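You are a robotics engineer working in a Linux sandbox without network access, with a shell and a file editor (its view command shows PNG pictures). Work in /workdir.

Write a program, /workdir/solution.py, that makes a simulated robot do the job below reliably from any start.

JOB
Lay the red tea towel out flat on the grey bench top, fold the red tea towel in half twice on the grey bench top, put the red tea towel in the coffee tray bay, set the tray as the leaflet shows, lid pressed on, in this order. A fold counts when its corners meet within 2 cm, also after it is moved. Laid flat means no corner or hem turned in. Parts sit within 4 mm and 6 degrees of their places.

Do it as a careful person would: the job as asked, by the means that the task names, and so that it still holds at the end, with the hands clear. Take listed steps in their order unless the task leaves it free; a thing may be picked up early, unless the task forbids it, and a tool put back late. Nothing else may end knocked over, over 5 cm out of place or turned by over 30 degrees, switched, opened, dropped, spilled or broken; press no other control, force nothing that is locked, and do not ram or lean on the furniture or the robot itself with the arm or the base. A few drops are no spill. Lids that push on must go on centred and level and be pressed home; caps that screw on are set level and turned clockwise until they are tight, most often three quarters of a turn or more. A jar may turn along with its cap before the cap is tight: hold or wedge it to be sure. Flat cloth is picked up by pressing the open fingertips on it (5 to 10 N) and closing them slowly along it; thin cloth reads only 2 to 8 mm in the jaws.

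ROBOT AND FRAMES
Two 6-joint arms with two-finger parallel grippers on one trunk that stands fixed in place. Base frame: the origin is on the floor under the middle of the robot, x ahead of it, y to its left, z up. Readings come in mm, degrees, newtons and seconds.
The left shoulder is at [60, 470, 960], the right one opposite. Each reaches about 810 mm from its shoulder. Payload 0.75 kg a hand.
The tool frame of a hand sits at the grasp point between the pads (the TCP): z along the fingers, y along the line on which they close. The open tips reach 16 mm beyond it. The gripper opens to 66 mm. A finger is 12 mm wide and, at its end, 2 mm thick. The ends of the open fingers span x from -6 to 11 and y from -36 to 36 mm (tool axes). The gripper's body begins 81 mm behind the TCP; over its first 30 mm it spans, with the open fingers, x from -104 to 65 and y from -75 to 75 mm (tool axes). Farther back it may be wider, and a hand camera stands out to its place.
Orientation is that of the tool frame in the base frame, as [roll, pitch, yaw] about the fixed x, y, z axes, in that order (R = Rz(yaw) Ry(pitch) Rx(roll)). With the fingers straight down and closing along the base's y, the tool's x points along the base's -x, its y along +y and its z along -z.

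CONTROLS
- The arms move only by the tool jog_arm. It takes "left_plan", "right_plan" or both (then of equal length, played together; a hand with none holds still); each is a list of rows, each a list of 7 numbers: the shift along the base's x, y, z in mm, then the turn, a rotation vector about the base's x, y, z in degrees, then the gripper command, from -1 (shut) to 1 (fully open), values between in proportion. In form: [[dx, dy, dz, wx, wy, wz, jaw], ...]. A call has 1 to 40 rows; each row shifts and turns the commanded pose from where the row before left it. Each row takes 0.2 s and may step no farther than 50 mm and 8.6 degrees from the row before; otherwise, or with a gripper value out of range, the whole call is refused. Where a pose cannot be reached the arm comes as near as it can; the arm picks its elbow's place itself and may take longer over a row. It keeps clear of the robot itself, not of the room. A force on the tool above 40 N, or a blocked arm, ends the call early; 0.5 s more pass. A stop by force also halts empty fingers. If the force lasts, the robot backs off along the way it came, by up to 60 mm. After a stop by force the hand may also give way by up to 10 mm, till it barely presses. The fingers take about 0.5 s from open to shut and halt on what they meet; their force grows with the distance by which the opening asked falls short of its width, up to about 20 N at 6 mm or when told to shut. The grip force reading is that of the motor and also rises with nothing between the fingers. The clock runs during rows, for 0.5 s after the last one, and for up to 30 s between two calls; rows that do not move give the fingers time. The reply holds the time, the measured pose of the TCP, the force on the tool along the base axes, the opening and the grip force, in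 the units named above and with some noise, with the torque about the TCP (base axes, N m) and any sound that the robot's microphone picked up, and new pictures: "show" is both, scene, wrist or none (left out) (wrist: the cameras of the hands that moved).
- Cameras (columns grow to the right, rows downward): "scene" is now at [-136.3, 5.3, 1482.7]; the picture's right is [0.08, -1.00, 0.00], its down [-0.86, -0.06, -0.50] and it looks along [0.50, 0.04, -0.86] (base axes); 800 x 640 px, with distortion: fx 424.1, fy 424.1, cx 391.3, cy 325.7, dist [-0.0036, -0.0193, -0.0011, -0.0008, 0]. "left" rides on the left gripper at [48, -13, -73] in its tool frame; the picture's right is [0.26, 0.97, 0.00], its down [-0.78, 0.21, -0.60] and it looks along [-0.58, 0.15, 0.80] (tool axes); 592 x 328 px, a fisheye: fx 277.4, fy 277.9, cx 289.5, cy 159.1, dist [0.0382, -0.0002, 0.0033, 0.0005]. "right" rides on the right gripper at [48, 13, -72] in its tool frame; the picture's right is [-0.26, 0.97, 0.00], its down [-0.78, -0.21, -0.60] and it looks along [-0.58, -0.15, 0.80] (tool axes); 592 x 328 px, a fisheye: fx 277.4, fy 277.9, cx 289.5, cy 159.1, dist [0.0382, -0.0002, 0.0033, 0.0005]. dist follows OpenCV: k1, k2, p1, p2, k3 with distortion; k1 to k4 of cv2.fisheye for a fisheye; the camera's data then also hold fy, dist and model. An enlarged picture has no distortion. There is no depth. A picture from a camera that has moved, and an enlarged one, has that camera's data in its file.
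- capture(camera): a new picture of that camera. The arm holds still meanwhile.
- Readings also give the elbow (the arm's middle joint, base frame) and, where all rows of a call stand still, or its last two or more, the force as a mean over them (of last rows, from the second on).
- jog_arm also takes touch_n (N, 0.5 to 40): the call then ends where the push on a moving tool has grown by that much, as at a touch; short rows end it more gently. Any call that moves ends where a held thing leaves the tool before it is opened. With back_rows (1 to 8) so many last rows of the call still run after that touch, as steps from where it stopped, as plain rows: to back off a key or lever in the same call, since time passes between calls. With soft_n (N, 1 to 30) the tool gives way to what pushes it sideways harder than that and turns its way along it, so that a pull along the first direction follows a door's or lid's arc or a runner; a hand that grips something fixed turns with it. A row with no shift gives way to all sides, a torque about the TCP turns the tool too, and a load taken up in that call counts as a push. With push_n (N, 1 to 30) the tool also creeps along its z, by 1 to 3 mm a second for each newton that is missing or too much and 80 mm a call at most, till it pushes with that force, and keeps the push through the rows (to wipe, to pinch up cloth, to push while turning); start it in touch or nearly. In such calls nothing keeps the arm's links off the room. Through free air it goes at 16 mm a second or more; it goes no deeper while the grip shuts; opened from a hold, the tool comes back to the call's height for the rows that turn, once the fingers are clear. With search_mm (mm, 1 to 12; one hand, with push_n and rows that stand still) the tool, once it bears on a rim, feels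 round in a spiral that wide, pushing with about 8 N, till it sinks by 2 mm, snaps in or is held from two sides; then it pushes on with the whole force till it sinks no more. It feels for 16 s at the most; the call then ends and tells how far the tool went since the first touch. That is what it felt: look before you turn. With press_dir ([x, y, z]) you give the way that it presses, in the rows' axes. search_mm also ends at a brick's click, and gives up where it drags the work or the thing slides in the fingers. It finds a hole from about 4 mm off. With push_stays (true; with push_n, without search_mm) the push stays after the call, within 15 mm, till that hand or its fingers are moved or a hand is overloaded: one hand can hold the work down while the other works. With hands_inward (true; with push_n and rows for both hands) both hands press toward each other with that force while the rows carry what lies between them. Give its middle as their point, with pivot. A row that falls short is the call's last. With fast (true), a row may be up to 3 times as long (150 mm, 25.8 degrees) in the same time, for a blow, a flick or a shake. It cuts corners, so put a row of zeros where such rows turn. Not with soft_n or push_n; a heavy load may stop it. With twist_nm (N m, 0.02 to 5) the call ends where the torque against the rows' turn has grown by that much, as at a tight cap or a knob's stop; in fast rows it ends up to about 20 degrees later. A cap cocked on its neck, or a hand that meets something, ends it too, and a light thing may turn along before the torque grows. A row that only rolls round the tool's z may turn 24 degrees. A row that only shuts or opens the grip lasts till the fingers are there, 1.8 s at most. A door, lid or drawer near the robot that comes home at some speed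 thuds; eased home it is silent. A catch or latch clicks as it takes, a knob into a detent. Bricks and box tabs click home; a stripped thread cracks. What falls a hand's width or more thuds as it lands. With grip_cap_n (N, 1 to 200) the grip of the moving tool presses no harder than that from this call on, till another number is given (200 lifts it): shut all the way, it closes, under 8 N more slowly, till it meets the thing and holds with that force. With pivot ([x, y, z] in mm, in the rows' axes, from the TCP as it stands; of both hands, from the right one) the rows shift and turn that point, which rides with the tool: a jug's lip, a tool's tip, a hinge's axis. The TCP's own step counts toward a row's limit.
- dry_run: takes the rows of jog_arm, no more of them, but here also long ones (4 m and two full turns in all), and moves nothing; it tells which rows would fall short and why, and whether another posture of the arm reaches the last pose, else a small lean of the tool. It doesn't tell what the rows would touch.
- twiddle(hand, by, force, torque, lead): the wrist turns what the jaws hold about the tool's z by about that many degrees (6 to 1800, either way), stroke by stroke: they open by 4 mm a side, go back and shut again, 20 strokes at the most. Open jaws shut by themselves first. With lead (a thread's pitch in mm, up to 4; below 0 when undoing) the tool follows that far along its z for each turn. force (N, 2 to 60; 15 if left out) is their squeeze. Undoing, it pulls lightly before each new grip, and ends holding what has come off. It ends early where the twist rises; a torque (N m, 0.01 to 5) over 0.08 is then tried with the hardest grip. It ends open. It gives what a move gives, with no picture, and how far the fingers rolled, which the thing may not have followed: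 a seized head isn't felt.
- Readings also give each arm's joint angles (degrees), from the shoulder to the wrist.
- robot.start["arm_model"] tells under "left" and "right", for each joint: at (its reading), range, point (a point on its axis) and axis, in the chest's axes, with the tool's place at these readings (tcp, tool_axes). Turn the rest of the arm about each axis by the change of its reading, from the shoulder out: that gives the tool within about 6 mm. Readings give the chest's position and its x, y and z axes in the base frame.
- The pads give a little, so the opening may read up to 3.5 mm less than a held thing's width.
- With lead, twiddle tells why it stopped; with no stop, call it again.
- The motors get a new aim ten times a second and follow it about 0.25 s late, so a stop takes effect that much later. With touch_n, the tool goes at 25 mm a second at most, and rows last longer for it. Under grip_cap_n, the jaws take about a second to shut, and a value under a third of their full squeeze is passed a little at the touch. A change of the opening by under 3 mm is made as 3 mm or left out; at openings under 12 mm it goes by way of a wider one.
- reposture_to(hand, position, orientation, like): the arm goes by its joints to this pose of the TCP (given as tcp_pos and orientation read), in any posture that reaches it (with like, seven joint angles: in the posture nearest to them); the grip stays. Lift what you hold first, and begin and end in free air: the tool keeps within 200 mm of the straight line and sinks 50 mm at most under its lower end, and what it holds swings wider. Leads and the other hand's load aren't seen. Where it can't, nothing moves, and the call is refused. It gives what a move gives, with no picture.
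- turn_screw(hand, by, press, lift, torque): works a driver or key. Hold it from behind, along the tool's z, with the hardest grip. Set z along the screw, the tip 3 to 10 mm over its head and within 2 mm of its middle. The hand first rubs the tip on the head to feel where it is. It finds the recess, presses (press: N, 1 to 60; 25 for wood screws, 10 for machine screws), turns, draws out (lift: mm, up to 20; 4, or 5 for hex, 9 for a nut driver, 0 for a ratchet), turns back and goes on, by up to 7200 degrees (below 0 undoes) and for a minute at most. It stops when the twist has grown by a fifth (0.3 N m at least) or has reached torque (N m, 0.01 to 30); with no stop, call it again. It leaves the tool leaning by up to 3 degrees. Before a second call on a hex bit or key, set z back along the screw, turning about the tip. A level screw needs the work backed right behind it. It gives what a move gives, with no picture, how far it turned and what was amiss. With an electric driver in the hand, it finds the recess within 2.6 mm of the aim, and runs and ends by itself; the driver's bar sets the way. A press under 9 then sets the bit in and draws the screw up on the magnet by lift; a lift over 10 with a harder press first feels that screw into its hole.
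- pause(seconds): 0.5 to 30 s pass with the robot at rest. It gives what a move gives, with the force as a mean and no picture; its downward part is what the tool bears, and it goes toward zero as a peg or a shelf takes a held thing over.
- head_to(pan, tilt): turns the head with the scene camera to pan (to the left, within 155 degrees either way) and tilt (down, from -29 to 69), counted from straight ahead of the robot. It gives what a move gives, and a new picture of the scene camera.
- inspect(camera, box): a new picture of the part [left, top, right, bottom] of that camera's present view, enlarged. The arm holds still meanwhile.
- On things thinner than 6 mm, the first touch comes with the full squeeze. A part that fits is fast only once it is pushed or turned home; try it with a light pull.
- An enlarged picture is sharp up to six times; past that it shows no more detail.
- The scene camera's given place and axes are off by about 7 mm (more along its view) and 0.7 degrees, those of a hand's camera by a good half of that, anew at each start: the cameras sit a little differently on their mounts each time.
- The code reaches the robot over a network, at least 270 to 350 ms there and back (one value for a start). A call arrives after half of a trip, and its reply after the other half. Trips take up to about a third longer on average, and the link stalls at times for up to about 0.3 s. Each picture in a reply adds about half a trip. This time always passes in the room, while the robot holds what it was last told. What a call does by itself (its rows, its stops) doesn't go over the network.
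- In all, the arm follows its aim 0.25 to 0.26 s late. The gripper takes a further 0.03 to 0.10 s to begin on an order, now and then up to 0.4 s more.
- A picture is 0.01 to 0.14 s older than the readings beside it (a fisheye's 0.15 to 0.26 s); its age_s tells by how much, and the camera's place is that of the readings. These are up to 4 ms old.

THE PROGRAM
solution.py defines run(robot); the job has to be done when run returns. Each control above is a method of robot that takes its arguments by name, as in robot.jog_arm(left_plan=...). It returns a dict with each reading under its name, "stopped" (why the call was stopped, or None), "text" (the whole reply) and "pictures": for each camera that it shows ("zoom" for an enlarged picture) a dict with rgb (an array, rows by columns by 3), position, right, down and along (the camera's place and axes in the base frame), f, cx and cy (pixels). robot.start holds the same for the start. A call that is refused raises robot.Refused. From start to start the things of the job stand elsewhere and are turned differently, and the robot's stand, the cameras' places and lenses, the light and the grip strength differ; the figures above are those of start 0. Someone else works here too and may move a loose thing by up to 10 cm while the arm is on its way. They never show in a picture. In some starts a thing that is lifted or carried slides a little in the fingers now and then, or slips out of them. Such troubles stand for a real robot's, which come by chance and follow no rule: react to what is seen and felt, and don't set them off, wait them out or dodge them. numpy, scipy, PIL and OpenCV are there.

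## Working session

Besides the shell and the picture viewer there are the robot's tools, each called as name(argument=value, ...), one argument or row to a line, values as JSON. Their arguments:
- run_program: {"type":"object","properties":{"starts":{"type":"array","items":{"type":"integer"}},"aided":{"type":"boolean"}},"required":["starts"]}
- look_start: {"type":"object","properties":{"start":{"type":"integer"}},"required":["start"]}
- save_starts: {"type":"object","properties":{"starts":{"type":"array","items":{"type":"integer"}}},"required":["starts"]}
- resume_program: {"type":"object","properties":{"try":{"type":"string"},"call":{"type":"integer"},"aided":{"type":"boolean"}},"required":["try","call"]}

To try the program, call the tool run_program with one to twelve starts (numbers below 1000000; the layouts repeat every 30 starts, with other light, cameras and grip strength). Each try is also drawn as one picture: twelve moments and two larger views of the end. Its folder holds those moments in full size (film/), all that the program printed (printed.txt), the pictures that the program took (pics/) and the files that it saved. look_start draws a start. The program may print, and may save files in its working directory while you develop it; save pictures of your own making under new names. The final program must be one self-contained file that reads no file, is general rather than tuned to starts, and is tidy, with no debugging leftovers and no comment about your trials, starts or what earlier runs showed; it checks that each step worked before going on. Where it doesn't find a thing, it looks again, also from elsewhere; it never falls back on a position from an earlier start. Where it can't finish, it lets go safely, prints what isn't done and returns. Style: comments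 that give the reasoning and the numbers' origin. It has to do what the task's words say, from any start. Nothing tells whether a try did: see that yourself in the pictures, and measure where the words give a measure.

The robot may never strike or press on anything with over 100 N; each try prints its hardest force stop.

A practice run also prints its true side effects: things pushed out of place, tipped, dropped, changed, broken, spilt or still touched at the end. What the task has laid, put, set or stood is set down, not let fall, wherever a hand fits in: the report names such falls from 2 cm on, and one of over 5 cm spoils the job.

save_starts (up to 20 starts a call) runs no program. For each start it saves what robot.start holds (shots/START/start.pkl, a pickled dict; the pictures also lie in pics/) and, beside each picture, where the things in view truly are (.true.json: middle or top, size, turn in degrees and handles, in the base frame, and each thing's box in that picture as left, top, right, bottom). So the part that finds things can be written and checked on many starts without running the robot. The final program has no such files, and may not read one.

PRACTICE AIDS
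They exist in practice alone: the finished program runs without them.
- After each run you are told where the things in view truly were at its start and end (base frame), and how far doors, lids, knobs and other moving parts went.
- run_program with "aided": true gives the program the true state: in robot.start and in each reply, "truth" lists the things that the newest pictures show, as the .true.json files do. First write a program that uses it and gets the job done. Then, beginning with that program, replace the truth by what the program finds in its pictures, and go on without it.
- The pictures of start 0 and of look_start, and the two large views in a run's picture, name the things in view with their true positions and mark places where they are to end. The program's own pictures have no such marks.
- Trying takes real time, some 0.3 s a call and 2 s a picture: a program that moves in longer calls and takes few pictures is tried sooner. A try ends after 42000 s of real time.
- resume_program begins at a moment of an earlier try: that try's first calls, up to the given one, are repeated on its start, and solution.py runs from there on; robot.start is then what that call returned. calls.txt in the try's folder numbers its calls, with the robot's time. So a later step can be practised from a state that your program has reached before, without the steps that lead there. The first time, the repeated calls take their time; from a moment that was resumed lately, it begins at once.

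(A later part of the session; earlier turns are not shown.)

```bash
cd /workdir; cat dev/things.py; cat dev/crock.py
```

```text
# ---------------------------------------------------------------------------
# Finding the tray, the leaflet and the crockery
# ---------------------------------------------------------------------------

BENCH = 740.0
PLATFORM = 200, 835     # the front edge and the top of what the robot stands on
# The tray in its own axes (x across it, y toward the bay), measured in enlarged pictures.
TRAY_FLOOR, TRAY_RIM, RING_TOP = 745.5, 770.0, 756.0
RINGS = vec(*[(x, y, TRAY_FLOOR) for x in (77.4, 0, -77.4) for y in (-56, -134)])
BAY, BAY_HALF = vec(0, 84, TRAY_FLOOR), vec(123, 96)
TRAY_WALLS = np.concatenate([box(-128, -185, 128, 185, TRAY_RIM, 3), box(-123, -180, 123, 180, TRAY_RIM, 3),
                             *[line((-120, y, 766), (120, y, 766), 2) for y in (-12, -18)]])
TRAY_FOOT = np.concatenate([box(-123, -180, 123, 180, TRAY_FLOOR, 3),
                            *[line((-120, y, TRAY_FLOOR), (120, y, TRAY_FLOOR), 2) for y in (-12, -18)]])
RING_EDGES = np.array([np.concatenate([circle(at_height(ring, RING_TOP), r) for r in (25.3, 30.6)]) for ring in RINGS])
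TRAY_EDGES = np.concatenate([TRAY_WALLS, *RING_EDGES])
# The leaflet is 420 by 300 mm and leans back by 29 degrees. Its plan of the tray is drawn at 0.245 of life size.
LEAFLET_SLOPE = axis_of(vec(28.8, 0))
SHAPES = {"blue cup": CUP, "white cup": CUP, "sugar pot": POT, "milk flask": FLASK, "lid": LID}
FOR_RINGS = ["sugar pot", "milk flask", "blue cup", "blue cup", "white cup", "white cup"]


def standing(edges, curves):
    return lambda poses, blur: edges.support(placed(curves, poses), blur)


def search(edges, curves, poses, spread):
    """The best pose of a standing thing, and its score."""
    starts = peaks(standing(edges, curves[::2]), poses, 20, 4, 4)
    return max((refine(standing(edges, curves), start, spread) for start in starts), key=lambda r: r[1])


def on_leaflet(points):
    return BENCH * UP + points[..., :1] * LEAFLET_SLOPE + points[..., 1:2] * vec(0, 1, 0)


def on_plan(points):
    return on_leaflet(vec(66, -151.5, 0) + 0.245 * points)


LEAFLET_EDGES = np.concatenate([on_leaflet(box(0, -209, 301, 209, 0, 4)), on_leaflet(box(7, -200, 271, 200, 0, 2)),
                                on_plan(box(-128, -185, 128, 185, 0, 2))])


def colours(view, points):
    """The picture's colours at some points, as fractions of the grey of bench and paper."""
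    image = cv2.GaussianBlur(view.rgb.astype(np.float32), (0, 0), 2) + 1
    pixels = image[::4, ::4].reshape(-1, 3)
    paleness = pixels.min(1)
    grey = np.median(pixels[paleness > np.percentile(paleness, 75)], 0)
    u, v = np.moveaxis(np.clip(view.pixel(points), 0, vec(*image.shape[1::-1]) - 1).astype(int), -1, 0)
    return image[v, u] / grey


def looks_like(kind, view, tops):
    """Whether the colour just inside a vessel's mouth, or on the lid's knob, suits a kind of thing."""
    across = unit(np.cross(UP, np.reshape(tops, (-1, 3)).mean(0) - view.position))
    aside = {CUP: 18, POT: 18, FLASK: 9, LID: 4}[SHAPES[kind]] * across
    seen = colours(view, np.stack([tops + aside, tops - aside]))
    r, g, b = np.moveaxis(seen.min(0) if kind == "milk flask" else seen.mean(0), -1, 0)
    plain = (b < 1.5 * r) & (r < 1.35 * b)
    return {"blue cup": b >= 1.5 * r, "white cup": plain & (g > 0.42), "sugar pot": plain & (g <= 0.42),
            "milk flask": (b < 0.5 * g) & (r < 1.45 * g), "lid": (r > 1.25 * b) & (b > 0.45 * g)}[kind]


def read_leaflet(view, leaflet):
    """What the plan shows in each ring, or None. Taking the best match for all six at once allows for one being hidden."""
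    plan = np.concatenate([on_plan(box(-128, -185, 128, 185, 0, 2)), *[on_plan(circle(ring, 23)) for ring in RINGS]])
    pose = refine(standing(Edges(view), plan), leaflet, [3, 3, 0.3])[0]
    seen = np.log(colours(view, placed(on_plan(RINGS), pose)))
    printed = {"sugar pot": (0.57, 0.43, 0.29), "milk flask": (0.59, 0.48, 0.24),
               "blue cup": (0.22, 0.27, 0.42), "white cup": (0.72, 0.7, 0.65)}
    cost = np.array([[min(np.linalg.norm(c - np.log(printed[kind])), 0.8) for c in seen] for kind in FOR_RINGS])
    kinds, rings = linear_sum_assignment(cost)
    L('   plan cost',cost[kinds,rings]*10) #D
    return [FOR_RINGS[k] for k in np.argsort(rings)] if (cost[kinds, rings] > 0.45).sum() <= 1 else None


class Item:
    """A piece of crockery: the middle of its top and the direction of its axis."""

    def __init__(self, kind, pose, score=0.0):
        self.kind, self.shape, self.pose, self.score = kind, SHAPES[kind], np.asarray(pose, float), score
        self.top, self.axis = self.pose[:3], axis_of(self.pose[3:])
        self.foot = self.top - self.shape.height * self.axis
        self.tilt = float(np.linalg.norm(self.pose[3:]))

    def fitted(self, edges, spread, tries=2):
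        return Item(self.kind, *max((refine(self.shape.score(edges), self.pose, spread) for _ in range(tries)),
                                    key=lambda r: r[1]))

    def moved(self, top, axis):
        return Item(self.kind, [*top, *tilt_of(axis)], self.score)


def survey(view, site, middle, half, kinds, skip):
    """The pieces of crockery that stand or lean within a rectangle on the bench, other than at the spots to skip."""
    edges = Edges(view)
    spots = lattice(*[np.arange(m - h, m + h, 4) for m, h in zip(middle, half)], [TRAY_FLOOR])
    behind, beside, _ = local(spots, site.leaflet).T
    spots = spots[(spots[:, 0] > site.edge) & ((behind < -10) | (abs(beside) > 230))]   # its pictures would pass for crockery
    for spot in skip:
        spots = spots[np.hypot(*(spots - spot)[:, :2].T) > 20]

    def handicap(kind, poses):
        """An empty ring scores up to 0.45 as a lid, and the lid itself 0.37 or more."""
        return 0.18 * (kind == "lid") * (abs(local(poses[..., :3], site.tray)[..., :2]) < (140, 195)).all(-1)
    tilts = [vec(0, 0)] + [18 * toward(a)[:2] for a in range(0, 360, 45)]
    found = []
    for kind in kinds:
        tops, score = spots + SHAPES[kind].height * UP, SHAPES[kind].score(edges)
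        tops = tops[looks_like(kind, view, tops)]
        if len(tops):
            poses = np.vstack([np.column_stack([tops, np.tile(tilt, (len(tops), 1))]) for tilt in tilts])
            for pose in peaks(lambda poses, blur: score(poses, blur) - handicap(kind, poses), poses, 12, 8, 2):
                found.append(Item(kind, pose).fitted(edges, [3, 3, 3, 6, 6], 1))
                found[-1].score -= handicap(kind, found[-1].pose)
    items = []
    for item in sorted(apart(found, skip, 20), key=lambda item: -item.score):
        taken = [other for other in items if other.kind == item.kind]
        if (item.score > 0.28 and item.tilt < 38 and len(taken) < max(1, FOR_RINGS.count(item.kind))
                and apart([item], [other.top for other in items], 25) and looks_like(item.kind, view, item.top)):
            items.append(item)
    return items


def apart(items, spots, by):
    return [item for item in items if all(dist(item.top, spot) > by for spot in spots)]
# ---------------------------------------------------------------------------
# Setting the tray
# ---------------------------------------------------------------------------

# How far below its top the fingertips reach on each shape, its width there, and the opening that clears it.
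GRIPS = {CUP: (25, 53, 66), POT: (25, 50, 66), FLASK: (23, 38, 60), LID: (12, 18, 40)}
TRAY_VIEW = -18, 50     # the head's pan and tilt that take in tray, board and leaflet


def hand_balls(width):
    """Balls (x, y, z, radius) in tool axes that cover the fingers, the body, the camera and its housing."""
    fingers = [(4, side * (width / 2 + out), z, r) for side in (-1, 1)
               for out, z, r in ((1, 12, 4), (3, -4, 7), (7, -25, 11), (14, -50, 16))]
    return vec(*fingers, (0, 50, -100, 26), (0, -50, -100, 26), (52, 13, -78, 18), (-85, 0, -115, 32), (-45, 0, -110, 28))


def clearance(arm, p, R, width, items, leaflet):
    """The least gap between the hand and the crockery, the leaflet, or the robot's own platform and turntable."""
    balls = hand_balls(width)
    centres = p + balls[:, :3] @ R.T
    sheet = (centres - at_height(leaflet, BENCH)) @ about_z(leaflet[2])
    gaps = [np.maximum(centres[:, 0] - PLATFORM[0], centres[:, 2] - PLATFORM[1]),
            np.hypot(*(centres - arm.shoulder)[:, :2].T) - 125,
            np.maximum(sheet @ np.cross(LEAFLET_SLOPE, vec(0, 1, 0)), abs(sheet[:, 1]) - 210)]
    for item in items:
        above = (centres - item.top) @ item.axis
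        aside = np.linalg.norm(np.cross(centres - item.top, item.axis), axis=1) - item.shape.radius
        gaps.append(np.where(above > 0, np.hypot(above, aside.clip(0)), aside))
    return float((np.min(gaps, 0) - balls[:, 3]).min())


def grip_pose(item, side, lean):
    """The fingers on either side of a thing's top, leaning toward the camera's side so that it looks straight in."""
    R = turn(np.cross(UP, item.axis), item.tilt) @ leaning(down(side), toward(side), lean)
    half = GRIPS[item.shape][0] / 2
    return item.top - half * item.axis - R @ (TIPS - vec(0, 0, half)), R


def plan_grip(arm, item, goal, others, leaflet):
    """One lean for both taking and setting down, and the camera's side for each, leaving the most room."""
    def choices(thing, lean, width):
        for off in (-100, -80, -60, -40, -20, 20, 40, 60, 80, 100):
            side = arm.bearing(thing.top) + off
            p, R = grip_pose(thing, side, lean)
            if all(arm.reaches(p + shift, R) for shift in (25 * toward(side - off), 70 * UP)):
                yield min(clearance(arm, p, R, width, others, leaflet), 9) - 0.01 * abs(off), side, off
    _, width, opening = GRIPS[item.shape]
    plans = [(take + put - 0.05 * abs(lean - 20) - (a * b < 0), lean, first, second)
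             for lean in range(0, 41, 5) for puts in [list(choices(goal, lean, width + 9))]
             for take, first, a in choices(item, lean, opening) for put, second, b in puts]
    L('   plan',np.array(max(plans)) if plans else None) #D
    return max(plans)[1:] if plans else None


def take(arm, item, side, lean):
    """Grip a piece of crockery. Returns it in tool axes, or None if it was not there or not caught."""
    _, width, opening = GRIPS[item.shape]
    p, R = grip_pose(item, side, lean)
    high = 65 * item.axis + 10 * toward(side)
    arm.move(*travel(arm, p + high, R, 900), width=FULL_WIDTH, step=45)
    arm.calibrate()
    edges = Edges(arm.look())
    poses = item.pose + lattice(range(-39, 40, 3), range(-39, 40, 3), (-10, 0, 10), [0], [0])
    likely = peaks(item.shape.score(edges), poses, 5, 4, 2)
    first = max((Item(item.kind, pose).fitted(edges, [2, 2, 4, 3, 3], 1) for pose in likely), key=lambda found: found.score)
    L('   first %.2f'%first.score,first.pose-item.pose,arm.camera_error); show(edges.view,first) #D
    if first.score < 0.25 or dist(first.top, item.top) > 35:
        return None
    # The hand's true lean is some degrees off its reading, so the thing seems to drift as the hand comes down.
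    # Two looks measure that drift and tell where it will end.
    p, before = p + first.top - item.top, arm.p
    low = 27 if item.shape is LID else 33
    arm.settle(p + low * item.axis, R, within=2.5, step=12, width=opening)
    edges = Edges(arm.look())
    second = first.fitted(edges, [2.5, 2.5, 2.5, 3, 3], 3)
    L('   second %.2f'%second.score,second.pose-first.pose); show(edges.view,second) #D
    if second.score < 0.25:
        return None
    drift = np.clip(flat(second.top - first.top) / ((before - arm.p) @ item.axis), -0.1, 0.1)
    p = p + second.top - first.top + low * drift
    arm.settle(p + (low - 5) * item.axis, R, within=1.5, tries=2, step=8)
    if arm.go(p, R, step=6, touch_n=12)["stopped"] and arm.p[2] > p[2] + 6:
        arm.go(arm.p + 50 * UP, step=12)
        return None
    L('   at grip',arm.p-p) #D
    arm.grip(width + 4)
    arm.grip(0)
    st(arm,'gripped') #D
    if abs(arm.width - width) > 6:
        arm.grip(opening)
        arm.go(arm.p + 50 * UP, step=12)
        return None
    return [(item.top - grip_pose(item, side, lean)[0]) @ R, item.axis @ R]


class Sight:
    """Where a hand truly is among the things that the scene camera has mapped."""

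    def __init__(self, arm):
        self.arm, self.offset, self.twist = arm, np.zeros(3), np.eye(3)
        self.sure = False

    p = property(lambda self: self.arm.p + self.offset)
    R = property(lambda self: self.twist @ self.arm.R)

    def _true(self, view):
        view = copy.copy(view)
        view.position, view.axes = self.p + self.twist @ (view.position - self.arm.p), self.twist @ view.axes
        return view

    def look(self, curves, centre):
        """Take a picture, match mapped curves to it, and return it with the camera's true pose."""
        taken = self.arm.look()
        edges = Edges(self._true(taken))
        doubt = vec(2, 2, 2, 0.6, 0.6, 0.6) if self.sure else vec(10, 10, 7, 2.5, 2.5, 2.5)

        def score(errors, blur):
            spin = Rotation.from_rotvec(errors[:, 3:], degrees=True).as_matrix()
            moved = (curves - centre) @ spin.swapaxes(1, 2)[:, None] + centre + errors[:, None, None, :3]
            return edges.support(moved, blur) - 0.003 * ((errors / doubt) ** 2).sum(1)
        reaches = (0.25, 0.5) if self.sure else (0.25, 0.5, 1, 1, 1.5)
        best = max((refine(score, np.zeros(6), doubt * reach, 2 if self.sure else 8 * reach) for reach in reaches),
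                   key=lambda r: r[1])
        for _ in range(5):
            best = max(best, refine(score, best[0], np.minimum(doubt, (2, 2, 5, 2, 2, 0.7)), 2), key=lambda r: r[1])
        error, merit = best
        back = Rotation.from_rotvec(-error[3:], degrees=True).as_matrix()
        self.offset, self.twist = centre + back @ (self.p - centre - error[:3]) - self.arm.p, back @ self.twist
        self.sure, edges.view = merit > 0.19, self._true(taken)
        L('   sight %.2f'%merit,self.offset,rotation_vector(self.twist)) #D
        return edges

    def go(self, p, R, **how):
        self.arm.settle(p - self.offset, self.twist.T @ R, **how)


def lower(sight, foot, seat, entry):
    """Let a held piece down until it bears, and return how high its foot then is above the seat.

    Shoulder and elbow stick whenever they reverse, so they only ever go on down; the wrist steers."""
    arm, idle = sight.arm, 0.0
    for _ in range(30):
        error = seat - sight.p - sight.R @ foot
        height, before = -error[2], arm.p[2]
        aside = 0.8 * flat(error) * (height > entry - 3)
        drop = 0 if height < entry + 7 and np.linalg.norm(aside) > 1 else 4
        lever = arm.R @ (foot + vec(0, 0, HAND))
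        spin = np.cross(lever, aside) / (lever @ lever)
        arm.rows([[*(np.cross(spin, HAND * arm.R[:, 2]) - drop * UP), *np.degrees(spin), arm.jaw]] + still(arm, 1))
        sunk = before - arm.p[2]
        idle = 0 if sunk > 3 or height > entry + 5 else max(0, idle + drop - sunk)
        _t.append('%.0f:%.1f'%(height,np.linalg.norm(error[:2]))) #D
        if idle > (5 if height < 3.5 else 9 if height > entry - 2 else 14) or arm.force[2] > 18:
            break
    arm.slack[1], arm.strain[1] = 1, np.degrees(idle / dist(arm.p, arm.shoulder))
    return (sight.p + sight.R @ foot - seat)[2]


def put(bot, sight, held, goal, side, lean, tray, others):
    """Carry the held piece over its place, line it up by both cameras, and lower it in. False if it was lost."""
    arm, shape = sight.arm, goal.shape
    width = GRIPS[shape][1]
    p, R = grip_pose(goal, side, lean)
    over = p[2] + max([TRAY_RIM] + [other.top[2] for other in others]) + 16 - goal.foot[2]
    arm.move(*travel(arm, at_height(p, over), R, over), step=22, twist=6)
    inside = [other for other in others if min(dist(ring, other.foot) for ring in placed(RINGS, tray)) < 10]
    free = [edges for ring, edges in zip(RINGS, RING_EDGES) if all(dist(placed(ring, tray), other.foot) > 30 for other in inside)]
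    curves = np.concatenate([placed(np.concatenate([TRAY_WALLS, TRAY_FOOT, *free]), tray)]
                            + [other.shape.outline(other.pose[None], sight.p + 80 * UP)[0] for other in inside])
    entry = 7 if shape is LID else RING_TOP - TRAY_FLOOR
    top, axis = held
    for attempt in range(7):
        if arm.width < width - 8:
            L('LOST') #D
            return False
        edges = sight.look(curves, goal.foot)
        item = goal.moved(sight.p + sight.R @ top, sight.R @ axis)
        g=item.pose #D
        item = max((item.fitted(edges, reach * vec(2.5, 2.5, 2.5, 3, 3)) for reach in (1, 2.5)), key=lambda one: one.score)
        show(edges.view,item,curves); h=item #D
        if attempt:
            aside = item.fitted(Edges(bot.zoom(item.top - 20 * UP, 110)), [1.2, 1.2, 1.2, 2, 2], 3)
            item = Item(item.kind, (item.pose + aside.pose) / 2)
            L('   hand %.2f scene %.2f'%(h.score,aside.score),h.pose-g,aside.pose-h.pose); tr(bot,item,goal) #D
        top, axis = (item.top - sight.p) @ sight.R, item.axis @ sight.R
        R = turn(np.cross(item.axis, UP), item.tilt) @ sight.R
        p = goal.top - R @ top
        if not attempt:
            sight.go(at_height(p, sight.p[2]), R, tries=1, step=12)
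        if not attempt or item.tilt > 1.5 or dist(item.foot, goal.foot) > 4:
            sight.go(p + (entry + 16) * UP, R, within=3, tries=2, step=12)
        if attempt:
            height = lower(sight, top - shape.height * axis, goal.foot + 2.2 * (attempt > 2) * toward(90 * attempt), entry)
            L(_n[0],'  down %.1f'%height,' '.join(_t)); _t.clear(); #D
            if height < (5.5 if shape is LID else 5):
                break
            arm.move((arm.p + 28 * UP, None), (arm.p + 18 * UP, None), step=8)
            sight.sure = attempt % 2 == 1 or shape is LID
    arm.grip(width + 10)
    arm.go(arm.p + (30 if shape is LID else 60) * UP, step=12)
    return True


def press_lid(sight, goal):
    """Press the knob with the shut fingertips: 25 N seat any lid, and the joints' friction takes about 7 more."""
    arm, R = sight.arm, sight.R
    arm.grip(0)
    tip = min((vec(x, 0, TIP) for x in (0, 8)), key=lambda tip: (R @ tip)[2])
    sight.go(goal.top - R @ tip + 14 * UP, R, within=3, tries=2, step=8)
    lower(sight, tip, goal.top, 2)
    L('   touch',' '.join(_t),arm.force); _t.clear() #D
    for _ in range(12):
        if not arm.load(-5 * UP + 0.8 * flat(goal.top - sight.p - sight.R @ tip)) or arm.force[2] > 33.5:
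            break
    L('   press',sight.p+sight.R@tip-goal.top,arm.force) #D
    arm.move((arm.p, None), (arm.p + 50 * UP, None), step=12)


def stand_clear(arm):
    p = vec(300, 700 * arm.side, 1040)
    side = np.sign(wrap(heading(arm.R[:, 0]) - arm.bearing(arm.p)))
    arm.move(*travel(arm, p, down(arm.bearing(p) + 90 * side), 930), step=48, twist=8.4)


def find_tray(bot, near):
    """The tray's pose, or None. An empty tray scores about 0.7, and chance edges 0.2."""
    edges = Edges(bot.zoom(at_height(near, RING_TOP), 290))
    poses = near + lattice(range(-112, 113, 7), range(-112, 113, 7), range(-12, 13, 3))
    tray, merit = search(edges, TRAY_EDGES, poses, [4, 4, 1.5])
    L('   tray %.2f'%merit,tray) #D
    return tray if merit > 0.3 else None


def calibrate_scene(bot, tray):
    """Put the scene camera right along its view, where its error is largest, by the tray's known size."""
    if tray is None:
        return None
    edges = Edges(bot.zoom(at_height(tray, RING_TOP), 260))
    ray = unit(at_height(tray, RING_TOP) - edges.view.position)

    def score(poses, blur):
        return edges.support(placed(TRAY_EDGES, poses[:, :3]) - poses[:, 3, None, None, None] * ray, blur)
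    pose, merit = max((refine(score, [*tray, 0], [5, 5, 1, 12]) for _ in range(3)), key=lambda r: r[1])
    L('scene',pose,'%.2f'%merit) #D
    if merit < 0.4:
        return None
    bot.scene_error[:3] += pose[3] * ray @ edges.view.axes
    return pose[:3]


def place_of(kind, ring, tray):
    """A piece as it is to stand in a ring; the lid's plug goes 7.8 mm into the pot."""
    height = SHAPES[kind].height + (POT.height - 7.8) * (kind == "lid")
    return Item(kind, [*placed(RINGS[ring] + height * UP, tray), 0, 0])


def sweep(arm, site, kind, skip):
    """Look for a piece from above with the hand's camera, for when others hide it from the head."""
    found = []
    for spot in site.tray[:2] + vec((-90, -290), (110, -290), (110, -420), (-90, -420), (10, -350), (0, -110)):
        side = arm.bearing(spot) + 60
        R = leaning(down(side), toward(side), 36)
        arm.move(*travel(arm, at_height(spot, 900) - 48 * R[:, 0] + 72 * R[:, 2], R, 900), width=FULL_WIDTH, step=45)
        found += [item for item in survey(arm.look(), site, spot, (150, 150), [kind], skip) if item.score > 0.35]
    return found


def move_piece(bot, sight, item, goal, others, tray, leaflet):
    """Move one piece to its place. Tells whether the hand got hold of it."""
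    plan = plan_grip(sight.arm, item, goal, others, leaflet)
    held = plan and take(sight.arm, item, plan[1], plan[0])
    if held and put(bot, sight, held, goal, plan[2], plan[0], tray, others) and goal.shape is LID:
        press_lid(sight, goal)
    stand_clear(sight.arm)
    return bool(held)


def seen_near(bot, guess):
    """The piece that the head sees close to where one is expected, or None."""
    edges = Edges(bot.zoom(guess.top - 20 * UP, 110))
    found = guess.fitted(edges, [3, 3, 1.5, 4, 4], 4)
    L('   seen %.2f'%found.score,found.pose-guess.pose); show(edges.view,found) #D
    return found if found.score > 0.3 and looks_like(guess.kind, edges.view, found.top) else None


def sits(item, goal, eye):
    """Within the job's 4 mm and 6 degrees, less what the picture may be off. It says little about depth, so the
    line of sight is followed to the right height; a piece that stands on its ring is 10 mm too high."""
    if item is None or item.tilt > 5 or item.top[2] > goal.top[2] + 8:
        return False
    return dist(eye + (item.top - eye) * (goal.top - eye)[2] / (item.top - eye)[2], goal.top) < 3.6


def set_piece(bot, site, sight, step, before):
    """Carry out one step of the leaflet, (kind, ring), until the head sees the piece in its place."""
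    kind, item, vain = step[0], None, []
    for attempt in range(7):
        goal, done = place_of(*step, site.tray), [place_of(*earlier, site.tray) for earlier in before]
        middle, taken = site.tray[:2] + (20, -250), [piece.top for piece in done]
        view = bot.zoom(at_height(middle, 780), 300)
        loose = survey(view, site, middle, (290, 250), SHAPES, taken)
        L(_n[0],kind,'===== t=%d'%bot.clock,' '.join('%s%.2f'%(i.kind[:2],i.score) for i in loose)) #D
        if item is None:
            untried = survey(view, site, middle, (290, 250), [kind], taken + vain) if vain else loose
            item = min((one for one in untried if one.kind == kind),
                       key=lambda one: dist(one.top, goal.top) + 1000 * (one.score < 0.35), default=None)
            item = item and (seen_near(bot, item) or item)
        if item is None:
            item = max(sweep(sight.arm, site, kind, taken + vain), key=lambda one: one.score, default=None)
            L('   SWEEP',item and (item.score,item.pose)) #D
        if item is None:
            vain = []
            stand_clear(sight.arm)
            continue
        sight.sure = kind == "lid" and attempt == 0     # the hand was there a moment ago with the pot
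        others = [other for other in apart(loose, [item.top], 25) if other.score > 0.35] + done
        if not move_piece(bot, sight, item, goal, others, site.tray, site.leaflet):
            vain.append(item.top)
            L('   VAIN') #D
        site.tray = look_for(bot, "the tray", *TRAY_VIEW, lambda: find_tray(bot, site.tray))
        goal = place_of(*step, site.tray)
        item = seen_near(bot, goal)
        item and tr(bot,item,goal) #D
        if sits(item, goal, bot.scene.position):
            return
    raise Undone("the " + kind + " is not in its place")


def set_tray(bot, site):
    """The leaflet's steps fill the rings from the far end, with the lid straight after the pot."""
    stand_clear(bot.right)
    site.tray = look_for(bot, "the tray", *TRAY_VIEW, lambda: calibrate_scene(bot, find_tray(bot, site.tray)))
    kinds = look_for(bot, "the leaflet's plan", *TRAY_VIEW, site.read_plan)
    steps = [(kind, ring) for ring, kind in enumerate(kinds)]
    steps.insert(kinds.index("sugar pot") + 1, ("lid", kinds.index("sugar pot")))
    sight = Sight(bot.right)
    for count, step in enumerate(steps):
        set_piece(bot, site, sight, step, steps[:count])
    L('ALL DONE',bot.clock) #D
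    [seen_near(bot,place_of(*s,site.tray)) for s in steps] #D
```

```bash
cd /workdir; cat dev/spread.py; cat tmp/sv.py; cat tmp/ed1.py; cat dev/wrap.py dev/params.py bp.sh final.sh
```

```text
# ---------------------------------------------------------------------------
# The work place
# ---------------------------------------------------------------------------

WORK_VIEW = 8, 47       # the head's pan and tilt that take in all of the bench that the hands reach


class Site:
    """The tray, the leaflet, and the patch of bench where the towel is worked.

    Both hands reach the bench only where the tray stands, so the tray goes to the left for that time."""

    def __init__(self, bot):
        self.bot = bot
        park(bot, bot.left, bot.right)
        self.home = self.tray = look_for(bot, "the tray", -5, 50, self.find_tray)
        self.leaflet = look_for(bot, "the leaflet", *WORK_VIEW, self.find_leaflet)
        x, y, _ = self.home
        self.edge = x - 150 - self.bench_beyond(vec(x - 150, y + 100, BENCH), -AHEAD)
        self.aside = y + np.clip(self.bench_beyond(vec(x + 170, y + 300, BENCH), toward(90)) + 120, 400, 545)
        # The near hem lies where the hands clear the platform, and the far one keeps off the leaflet's foot.
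        self.near = max(self.edge + 25, min(297, self.leaflet[0] - 27 - WIDTH))
        self.middle = float(np.clip(0, y + 72, self.aside - 185 - LENGTH / 2 - 30))
        L('site',self.home,self.leaflet,'0.5 edge %.0f aside %.0f near %.0f middle %.0f'%(self.edge,self.aside-y,self.near,self.middle)) #D

    def find_tray(self):
        poses = lattice(range(330, 560, 8), range(-250, 150, 8), range(-8, 9, 4))
        return calibrate_scene(self.bot, search(Edges(self.bot.scene), TRAY_EDGES, poses, [5, 5, 2])[0])

    def find_leaflet(self):
        poses = self.home * (1, 1, 0) + lattice(range(130, 330, 8), range(-220, 60, 8), range(-12, 13, 3))
        leaflet, merit = search(Edges(self.bot.scene), LEAFLET_EDGES, poses, [5, 5, 2])
        L('leaflet %.2f'%merit) #D
        return leaflet if merit > 0.25 else None

    def read_plan(self):
        self.bot.call("capture", camera="scene")
        leaflet = self.find_leaflet()
        if leaflet is None:
            return None
        self.leaflet = leaflet
        return read_leaflet(self.bot.zoom(placed(on_plan(BAY), leaflet), 130), leaflet)

    def bench_beyond(self, start, way):
        """How far the pale bench top shows from a point on it in a direction."""
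        view = self.bot.scene
        band = grid(start + 300 * way, way, np.cross(UP, way), 300, 60)
        light = np.percentile(sample(view, view.rgb.min(2).astype(np.float32), band), 80, axis=1)
        return float(np.count_nonzero(light > 0.62 * np.percentile(light[:200], 90)))

    def towel(self):
        """The towel as the head sees it: first anywhere on the bench, then enlarged."""
        self.bot.call("capture", camera="scene")
        ring = Spread(self.bot.scene).ring
        pixels = self.bot.scene.pixel(ring)
        return Spread(self.bot.zoom((ring.min(0) + ring.max(0)) / 2, (np.ptp(pixels, axis=0) * (1, 1.25)).max() + 60))

    def pull_tray(self, arm, wall, y):
        """Draw the tray along by the left (1) or the right (-1) wall until its middle is at y. Pushed, it would slew."""
        start = at_height(placed(vec(0, 182.5 * wall, 0), self.tray), 757)
        end = vec(self.home[0], y + 182.5 * wall, 759)
        def pose(tips):
            R = upright(arm, tips, toward(90), [0], 180)
            return tips - R @ TIPS, R
        arm.move(*travel(arm, *pose(start + 45 * UP)), width=56, step=45)
        arm.settle(*pose(start + 25 * UP), within=3, tries=2)
        arm.go(*pose(start), step=12)
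        arm.grip(0, grip_cap_n=200)
        L(_n[0],'  tray w',arm.width) #D
        if arm.width > 3:
            arm.move(*[pose(tips) for tips in np.linspace(start, end, 7)[1:]], step=20)
            self.tray = vec(self.home[0], arm.tips[1] - 182.5 * wall, 0)
        arm.grip(24)
        arm.go(arm.p + 45 * UP, step=15)

    def see_tray(self):
        self.tray = look_for(self.bot, "the tray", WORK_VIEW[0] + 25 * (self.tray[1] > 200), WORK_VIEW[1],
                             lambda: find_tray(self.bot, self.tray))
        L('   tray seen',self.tray) #D
        self.bot.face(*WORK_VIEW)

    is_clear = property(lambda self: self.tray[1] > self.aside - 35)

    def clear(self):
        """Take the tray aside."""
        for _ in range(4):
            if self.is_clear:
                return
            self.pull_tray(self.bot.left, 1, self.aside)
            park(self.bot, self.bot.left)
            self.see_tray()
        raise Undone("the tray would not slide aside")


# ---------------------------------------------------------------------------
# Laying the towel out
# ---------------------------------------------------------------------------

def pick_up(bot, site):
    """Pinch the towel wherever it lies. Returns the hand that holds it."""
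    for attempt in range(6):
        heap = look_for(bot, "the towel", *WORK_VIEW, site.towel)
        spots = heap.ring.mean(0) + RANDOM.normal(0, 25 + 10 * attempt, (30, 3)) * (1, 1, 0)
        spot = max(spots, key=lambda p: min(heap.depth(p), 45) - 0.2 * dist(p, (400, p[1])))
        arm = bot.left if spot[1] > -40 else bot.right
        try:
            pinch(bot, {arm: Patch(spot, toward(arm.bearing(spot) + 90 + (0, 35, -35)[attempt % 3]))}, thick=2, tries=1)
            return arm
        except Undone:
            arm.grip(FULL_WIDTH)
            park(bot, arm)
    raise Undone("the towel could not be picked up")


def take_diagonal(bot, site, holder):
    """Get two opposite corners into the hands. What hangs lowest is a corner, and from there the opposite one."""
    x, y, z = holder.tips   # it is lifted away from the bench's end, in case it slips
    holder.go(*reaching(holder, vec(x, min(y, 380), max(z, 1020)), holder.R), step=25)
    p = vec(380, np.clip(holder.p[1], -60, 280), 1350)
    holder.swing(p, holder.radial(p, 10), step=30)
    keep(holder)
    for _ in range(6):
        taker = bot.right if holder is bot.left else bot.left
        if holder is bot.right:
            site.clear()
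        taker.swing(*wait_pose(taker), step=45, width=FULL_WIDTH)
        for twist, deeper in ((0, -4), (22, 6), (-20, -14), (10, 0)):
            length = catch(bot, taker, holder, twist + RANDOM.uniform(-8, 8), deeper)
            if length:
                break
        else:
            break
        if length > LENGTH + 8 and site.is_clear:
            return
        holder = hand_over(bot, holder, taker, length)
    raise Undone("two opposite corners could not be caught")


def lay_triangle(bot, site):
    """Stretch the diagonal and lay it down, both halves trailing."""
    arms = bot.left, bot.right
    x, y = max(site.near, 290), max(site.middle, site.home[1] + 75)
    ways = {arm: vec(350, y + 130 * arm.side, 1200) for arm in arms}
    bot.move({arm: arm.arc(p, arm.radial(p, 25, -125 * arm.side)) for arm, p in ways.items()}, step=25)
    pair = Pair(bot, 455, {arm: down(-90 * arm.side) for arm in arms})
    bot.move({arm: arm.arc(*pair.pose(arm, vec(x + 30, y + 160 * arm.side, 1085), 0, 25)) for arm in arms}, step=25)
    pair.go((vec(x + 30, y, 1085), 0, 25), step=12)
    pair.go(*[(vec(x + dx, y, BENCH + z), 0, 25) for dx, z in ((-20, 250), (20, 200), (115, 115), (235, 35))], step=20)
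    pair.span = 425     # let go under tension, the cloth would spring back in a heap
    pair.go((vec(x + 255, y, BENCH + 28), 0, 25), step=10)


def let_go(bot, arm):
    arm.grip(40)
    arm.move((arm.p + vec(0, 30 * arm.side, 10), None), (arm.p + vec(0, 30 * arm.side, 80), None))
    park(bot, arm)


def take_long_hem(bot, site):
    """Each tip of the triangle shares a long hem with the farther hand. The other hand takes the uppermost tip."""
    triangle, choices = site.towel(), []
    pt(bot,'triangle') #D
    for tip in triangle.corners:
        keeper, arm = sorted((bot.left, bot.right), key=lambda arm: -dist(arm.tips, tip.point))
        legs = sorted(tip.legs, key=lambda leg: -leg @ (keeper.tips - tip.point))
        if 60 < tip.angle < 120 and tip.point[0] < keeper.tips[0] - 110 and 0.72 < dist(keeper.tips, tip.point) / LENGTH < 1.05:
            choices.append((hem_shows(triangle.view, tip.point, legs[0], 230), keeper, arm, Hem(tip.point, *legs, depth=26)))
            L('   tip',tip.point[:2],'ang %.0f blunt %.0f d %.0f shows %.2f'%(tip.angle,tip.blunt,dist(keeper.tips,tip.point),choices[-1][0])) #D
    shows, keeper, arm, hem = max(choices, key=lambda choice: choice[0], default=(0, None, None, None))
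    if shows < 0.7:
        raise Undone("no tip of the triangle lies free")
    let_go(bot, arm)
    hem.sweep = 0
    pinch(bot, {arm: hem})
    return Pair(bot, LENGTH - hem.along - 10, {either: down(90 * arm.side) for either in (arm, keeper)})


def lay_sheet(bot, site, pair):
    """Hang the towel from its long hem and draw it down onto the bench, away from the robot.

    The way starts shallow, which bends the bottom hem back before it bears weight and could tuck under.
    It ends so low that the flap in the jaws cannot fall back beneath the fingers."""
    hang, span = WIDTH - pair.bite, pair.span

    def at(x, z, lean=5):
        return vec(site.near + x, site.middle, BENCH + z), 0, lean
    pair.span, pair.splay = span - 20, 18
    pair.go(at(60, hang + 70, 0), step=25)
    pair.span = span + 3
    pair.go(at(-20, hang + 50, 0), step=15)
    bot.zoom(vec(site.near-20,site.middle,920),400); bites(bot) #D
    pair.go(at(-63, hang + 30), at(-63, hang + 14), step=12)
    bot.call("pause", seconds=1)
    pair.span, pair.splay = span + PULL, 0      # upright, for room beside the crockery
    pair.go(at(40, hang - 32, 0), at(hang - 30, 30, 0), at(hang - 12, 15, 0), step=15)
    bot.zoom(vec(430,site.middle,740),300); L('   span',(bot.left.tips-bot.right.tips)[1]-span) #D
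    pair.span = span
    pair.go(at(hang - 4, 11), step=8)
    bot.zoom(vec(430,site.middle,740),300) #D
    stroke_off(bot, 16, AHEAD, [(22, 0), (38, 3), (38, 40)])
    return site.towel()


def flaws(sheet):
    """By how many mm the outline falls short of a flat towel's, at its worst corner or side."""
    a, b, c, d = corners = sheet.quad()
    sides = [due - dist(p.point, q.point) for due, p, q in ((LENGTH, a, b), (LENGTH, c, d), (WIDTH, a, c), (WIDTH, b, d))]
    L('   sides short',np.array(sides),'blunt',np.array([k.blunt for k in corners]),'ang',np.array([k.angle for k in corners]).round(),'area %.3f'%(sheet.area/LENGTH/WIDTH),len(sheet.corners)) #D
    return max(*sides, *[2 * k.blunt for k in corners], 20 * (len(sheet.corners) - 4), 350 * (1 - sheet.area / LENGTH / WIDTH))


def near_hem(sheet):
    """The left and right end of the near long hem, and the direction from it onto the cloth."""
    a, b = (flat(corner.point) for corner in sheet.quad()[:2])
    if dist(a, b) < LENGTH - 45 or abs(heading(a - b) - 90) > 25 or sheet.area < 0.65 * LENGTH * WIDTH:
        raise Undone("the near hem does not lie free")
    return a, b, np.cross(unit(a - b), UP)


def take_near_hem(bot, site, sheet):
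    """Take both corners of the near long hem by their faces. Pinched up, they would come out creased and uneven."""
    left, right = bot.left, bot.right
    a, b, u = near_hem(sheet)
    # A hand that leans for scooping reaches 140 mm back, and the platform begins at x = 196.
    drag(bot, {arm: np.linspace((a + b) / 2 + 120 * u + arm.side * 150 * unit(a - b),
                                vec(365 + 120, site.middle + arm.side * 153, 0), 10) for arm in (left, right)})
    a, b, u = near_hem(site.towel())
    pt(bot,'DRAGGED') #D
    v, ahead = unit(a - b), heading(u)
    Rs = {arm: down(90 * arm.side) for arm in (left, right)}
    # A pleat raises the hem for the first finger to go under. It draws each corner in by half its width.
    pinch(bot, {left: Pleat(b + 205 * v, u)}, thick=0)
    tips, R = at_height(left.tips + 2 * u + 20 * v, BENCH + 58), leaning(leaning(down(ahead + 180), -v, 36), -u, 27)
    left.go(*reaching(left, tips, R), step=10)
    hems = {left: Hem(a - 25 * v - 15 * u, -v, u), right: Hem(b + 42 * v - 15 * u, v, u)}
    trace(right, hems[right], about_z(ahead) @ Rs[right], left, (148, 130, 100), 38, 4)
    left.grip(40)
    tips, R = at_height(b + 20 * v + 21 * u, BENCH + 42), leaning(leaning(down(ahead - 90), v, 12), -u, 15)
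    bot.move({left: [(left.p + 70 * UP + 30 * v, None)] * 2,
              right: [(right.p + 20 * UP, None), reaching(right, tips, R)]}, step=12)
    keep(right)
    trace(left, hems[left], about_z(ahead) @ Rs[left], right, (300, 300, 300), 28, 30)
    pair = Pair(bot, LENGTH - 55, Rs, 27)
    pair.splay = 15
    pair.go((at_height((left.tips + right.tips) / 2, BENCH + 55), ahead, 0), step=12, twist=4)
    for arm, hem in hems.items():
        more = overhang(arm) - 26
        hem.along = 22 + 0.7 * more     # a hem that flares looks longer, and one that curls shorter
        arm.creep = np.clip(arm.creep - 0.3 * more, 0, MOST_CREEP)
        held(arm, hem) #D
    pair.span = LENGTH - hems[left].along - hems[right].along
    return pair, hems


def one_hand(bot):
    """After a mishap: free all hands but one that still holds the towel, and return that one."""
    holder = max((arm for arm in (bot.left, bot.right) if holding(arm)), key=lambda arm: RANDOM.random(), default=None)
    for arm in (bot.left, bot.right):
        if arm is not holder:
            let_go(bot, arm)
    return holder


def put_down(bot, site, holder):
    """Trail the hanging towel out on the free bench, to be picked up by another spot."""
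    if holder and site.is_clear:
        high, low = vec(360, 0, 1280), vec(400, site.middle + 120 * holder.side, BENCH + 45)
        way = [(p, holder.radial(p, pitch)) for p, pitch in zip(np.linspace(high, low, 6), np.linspace(20, 70, 6))]
        holder.move(*holder.arc(*way[0]), *way[1:], step=25)
        let_go(bot, holder)


def shake_out(bot, site, holder):
    """From a heap, or from the one hand that holds it anyhow, get the towel's long hem into both hands."""
    try:
        take_diagonal(bot, site, holder or pick_up(bot, site))
    except Undone:
        put_down(bot, site, one_hand(bot))      # it hangs doubled, or with no corner at the bottom
        raise
    L(_n[0],'DIAGONAL',bot.clock) #D
    lay_triangle(bot, site)
    return take_long_hem(bot, site)


def lay_flat(bot, site, pair):
    """Laying it again by the near hem turns the towel over, so what was creased in the fingers then hangs free."""
    for last in (False, False, False, True):
        sheet = lay_sheet(bot, site, pair)
        pt(bot,'SHEET') #D
        if P.get('loop'): flaws(sheet); pair, _ = take_near_hem(bot, site, sheet); L(_n[0],'NEAR HEM',bot.clock); continue #D
        if flaws(sheet) < 15:   # a flat towel's outline is within 10 mm, and the narrowest turned hem takes off 20
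            return sheet
        if last:
            raise Undone("the towel does not lie flat")
        pair, _ = take_near_hem(bot, site, sheet)
        L(_n[0],'NEAR HEM',bot.clock) #D
import sys; sys.path.insert(0,'/workdir/tmp')
from en import *
np.set_printoptions(precision=1,suppress=True)
class S: pass
def P(s,n): return load(glob.glob('/workdir/runs/172_start%d/pics/%03d_*.png'%(s,n))[0])
if __name__=='__main__':
  s=S(); s.tray=vec(443,5,-1); s.leaflet=vec(700,-97,1); s.edge=275
  v=P(64,1167); e=Edges(P(64,1165)); s.tray=search(e,TRAY_EDGES,s.tray+lattice(range(-21,22,7),range(-21,22,7),[-3,0,3]),[4,4,1.5])[0]; print(s.tray)
  done=[place_of(k,r,s.tray) for k,r in (('sugar pot',0),('lid',0),('milk flask',1),('blue cup',2),('white cup',3))]
  print([d.top for d in done])
  for i in survey(v,s,s.tray[:2]+(20,-250),(290,250),SHAPES,[d.top for d in done]): print(i.kind,i.pose,i.score)
import re
def sub(f,a,b,n=1):
    s=open('/workdir/dev/'+f).read(); assert s.count(a)>=1,(f,a); assert n!=1 or s.count(a)==1,(f,a,s.count(a)); open('/workdir/dev/'+f,'w').write(s.replace(a,b))
def block(f,start,end,new):
    s=open('/workdir/dev/'+f).read(); i=s.index(start); j=s.index(end,i+1) if end else len(s); open('/workdir/dev/'+f,'w').write(s[:i]+new+s[j:])
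_run=run
def run(robot):
    P.update(PARAMS)
    try: _run(robot)
    except Cut: L('CUT')
    except Exception:
        import traceback; L(traceback.format_exc()[-900:])
PARAMS=dict(T=200)
cd /workdir; echo "PARAMS=dict($2)" > dev/params.py; ./b.sh dev/core.py dev/fit.py dev/things.py dev/see.py dev/cloth.py dev/spread.py dev/fold.py dev/crock.py dev/dbg.py dev/sites.py dev/params.py dev/$1.py dev/wrap.py
#!/bin/bash
# builds the final file without debug lines -> $1
cd /workdir; python3 - "$1" <<'P'
import sys
parts=[open('dev/%s.py'%n).read() for n in 'head core fit things see cloth spread fold crock main'.split()]
s=parts[0]+'\n\n\n'.join('\n'.join(l for l in p.split('\n') if not l.rstrip().endswith('#D')).strip('\n') for p in parts[1:])+'\n'
open(sys.argv[1],'w').write(s)
P
python3 -m py_compile $1 && wc $1; python3 tmp/names.py $1
```

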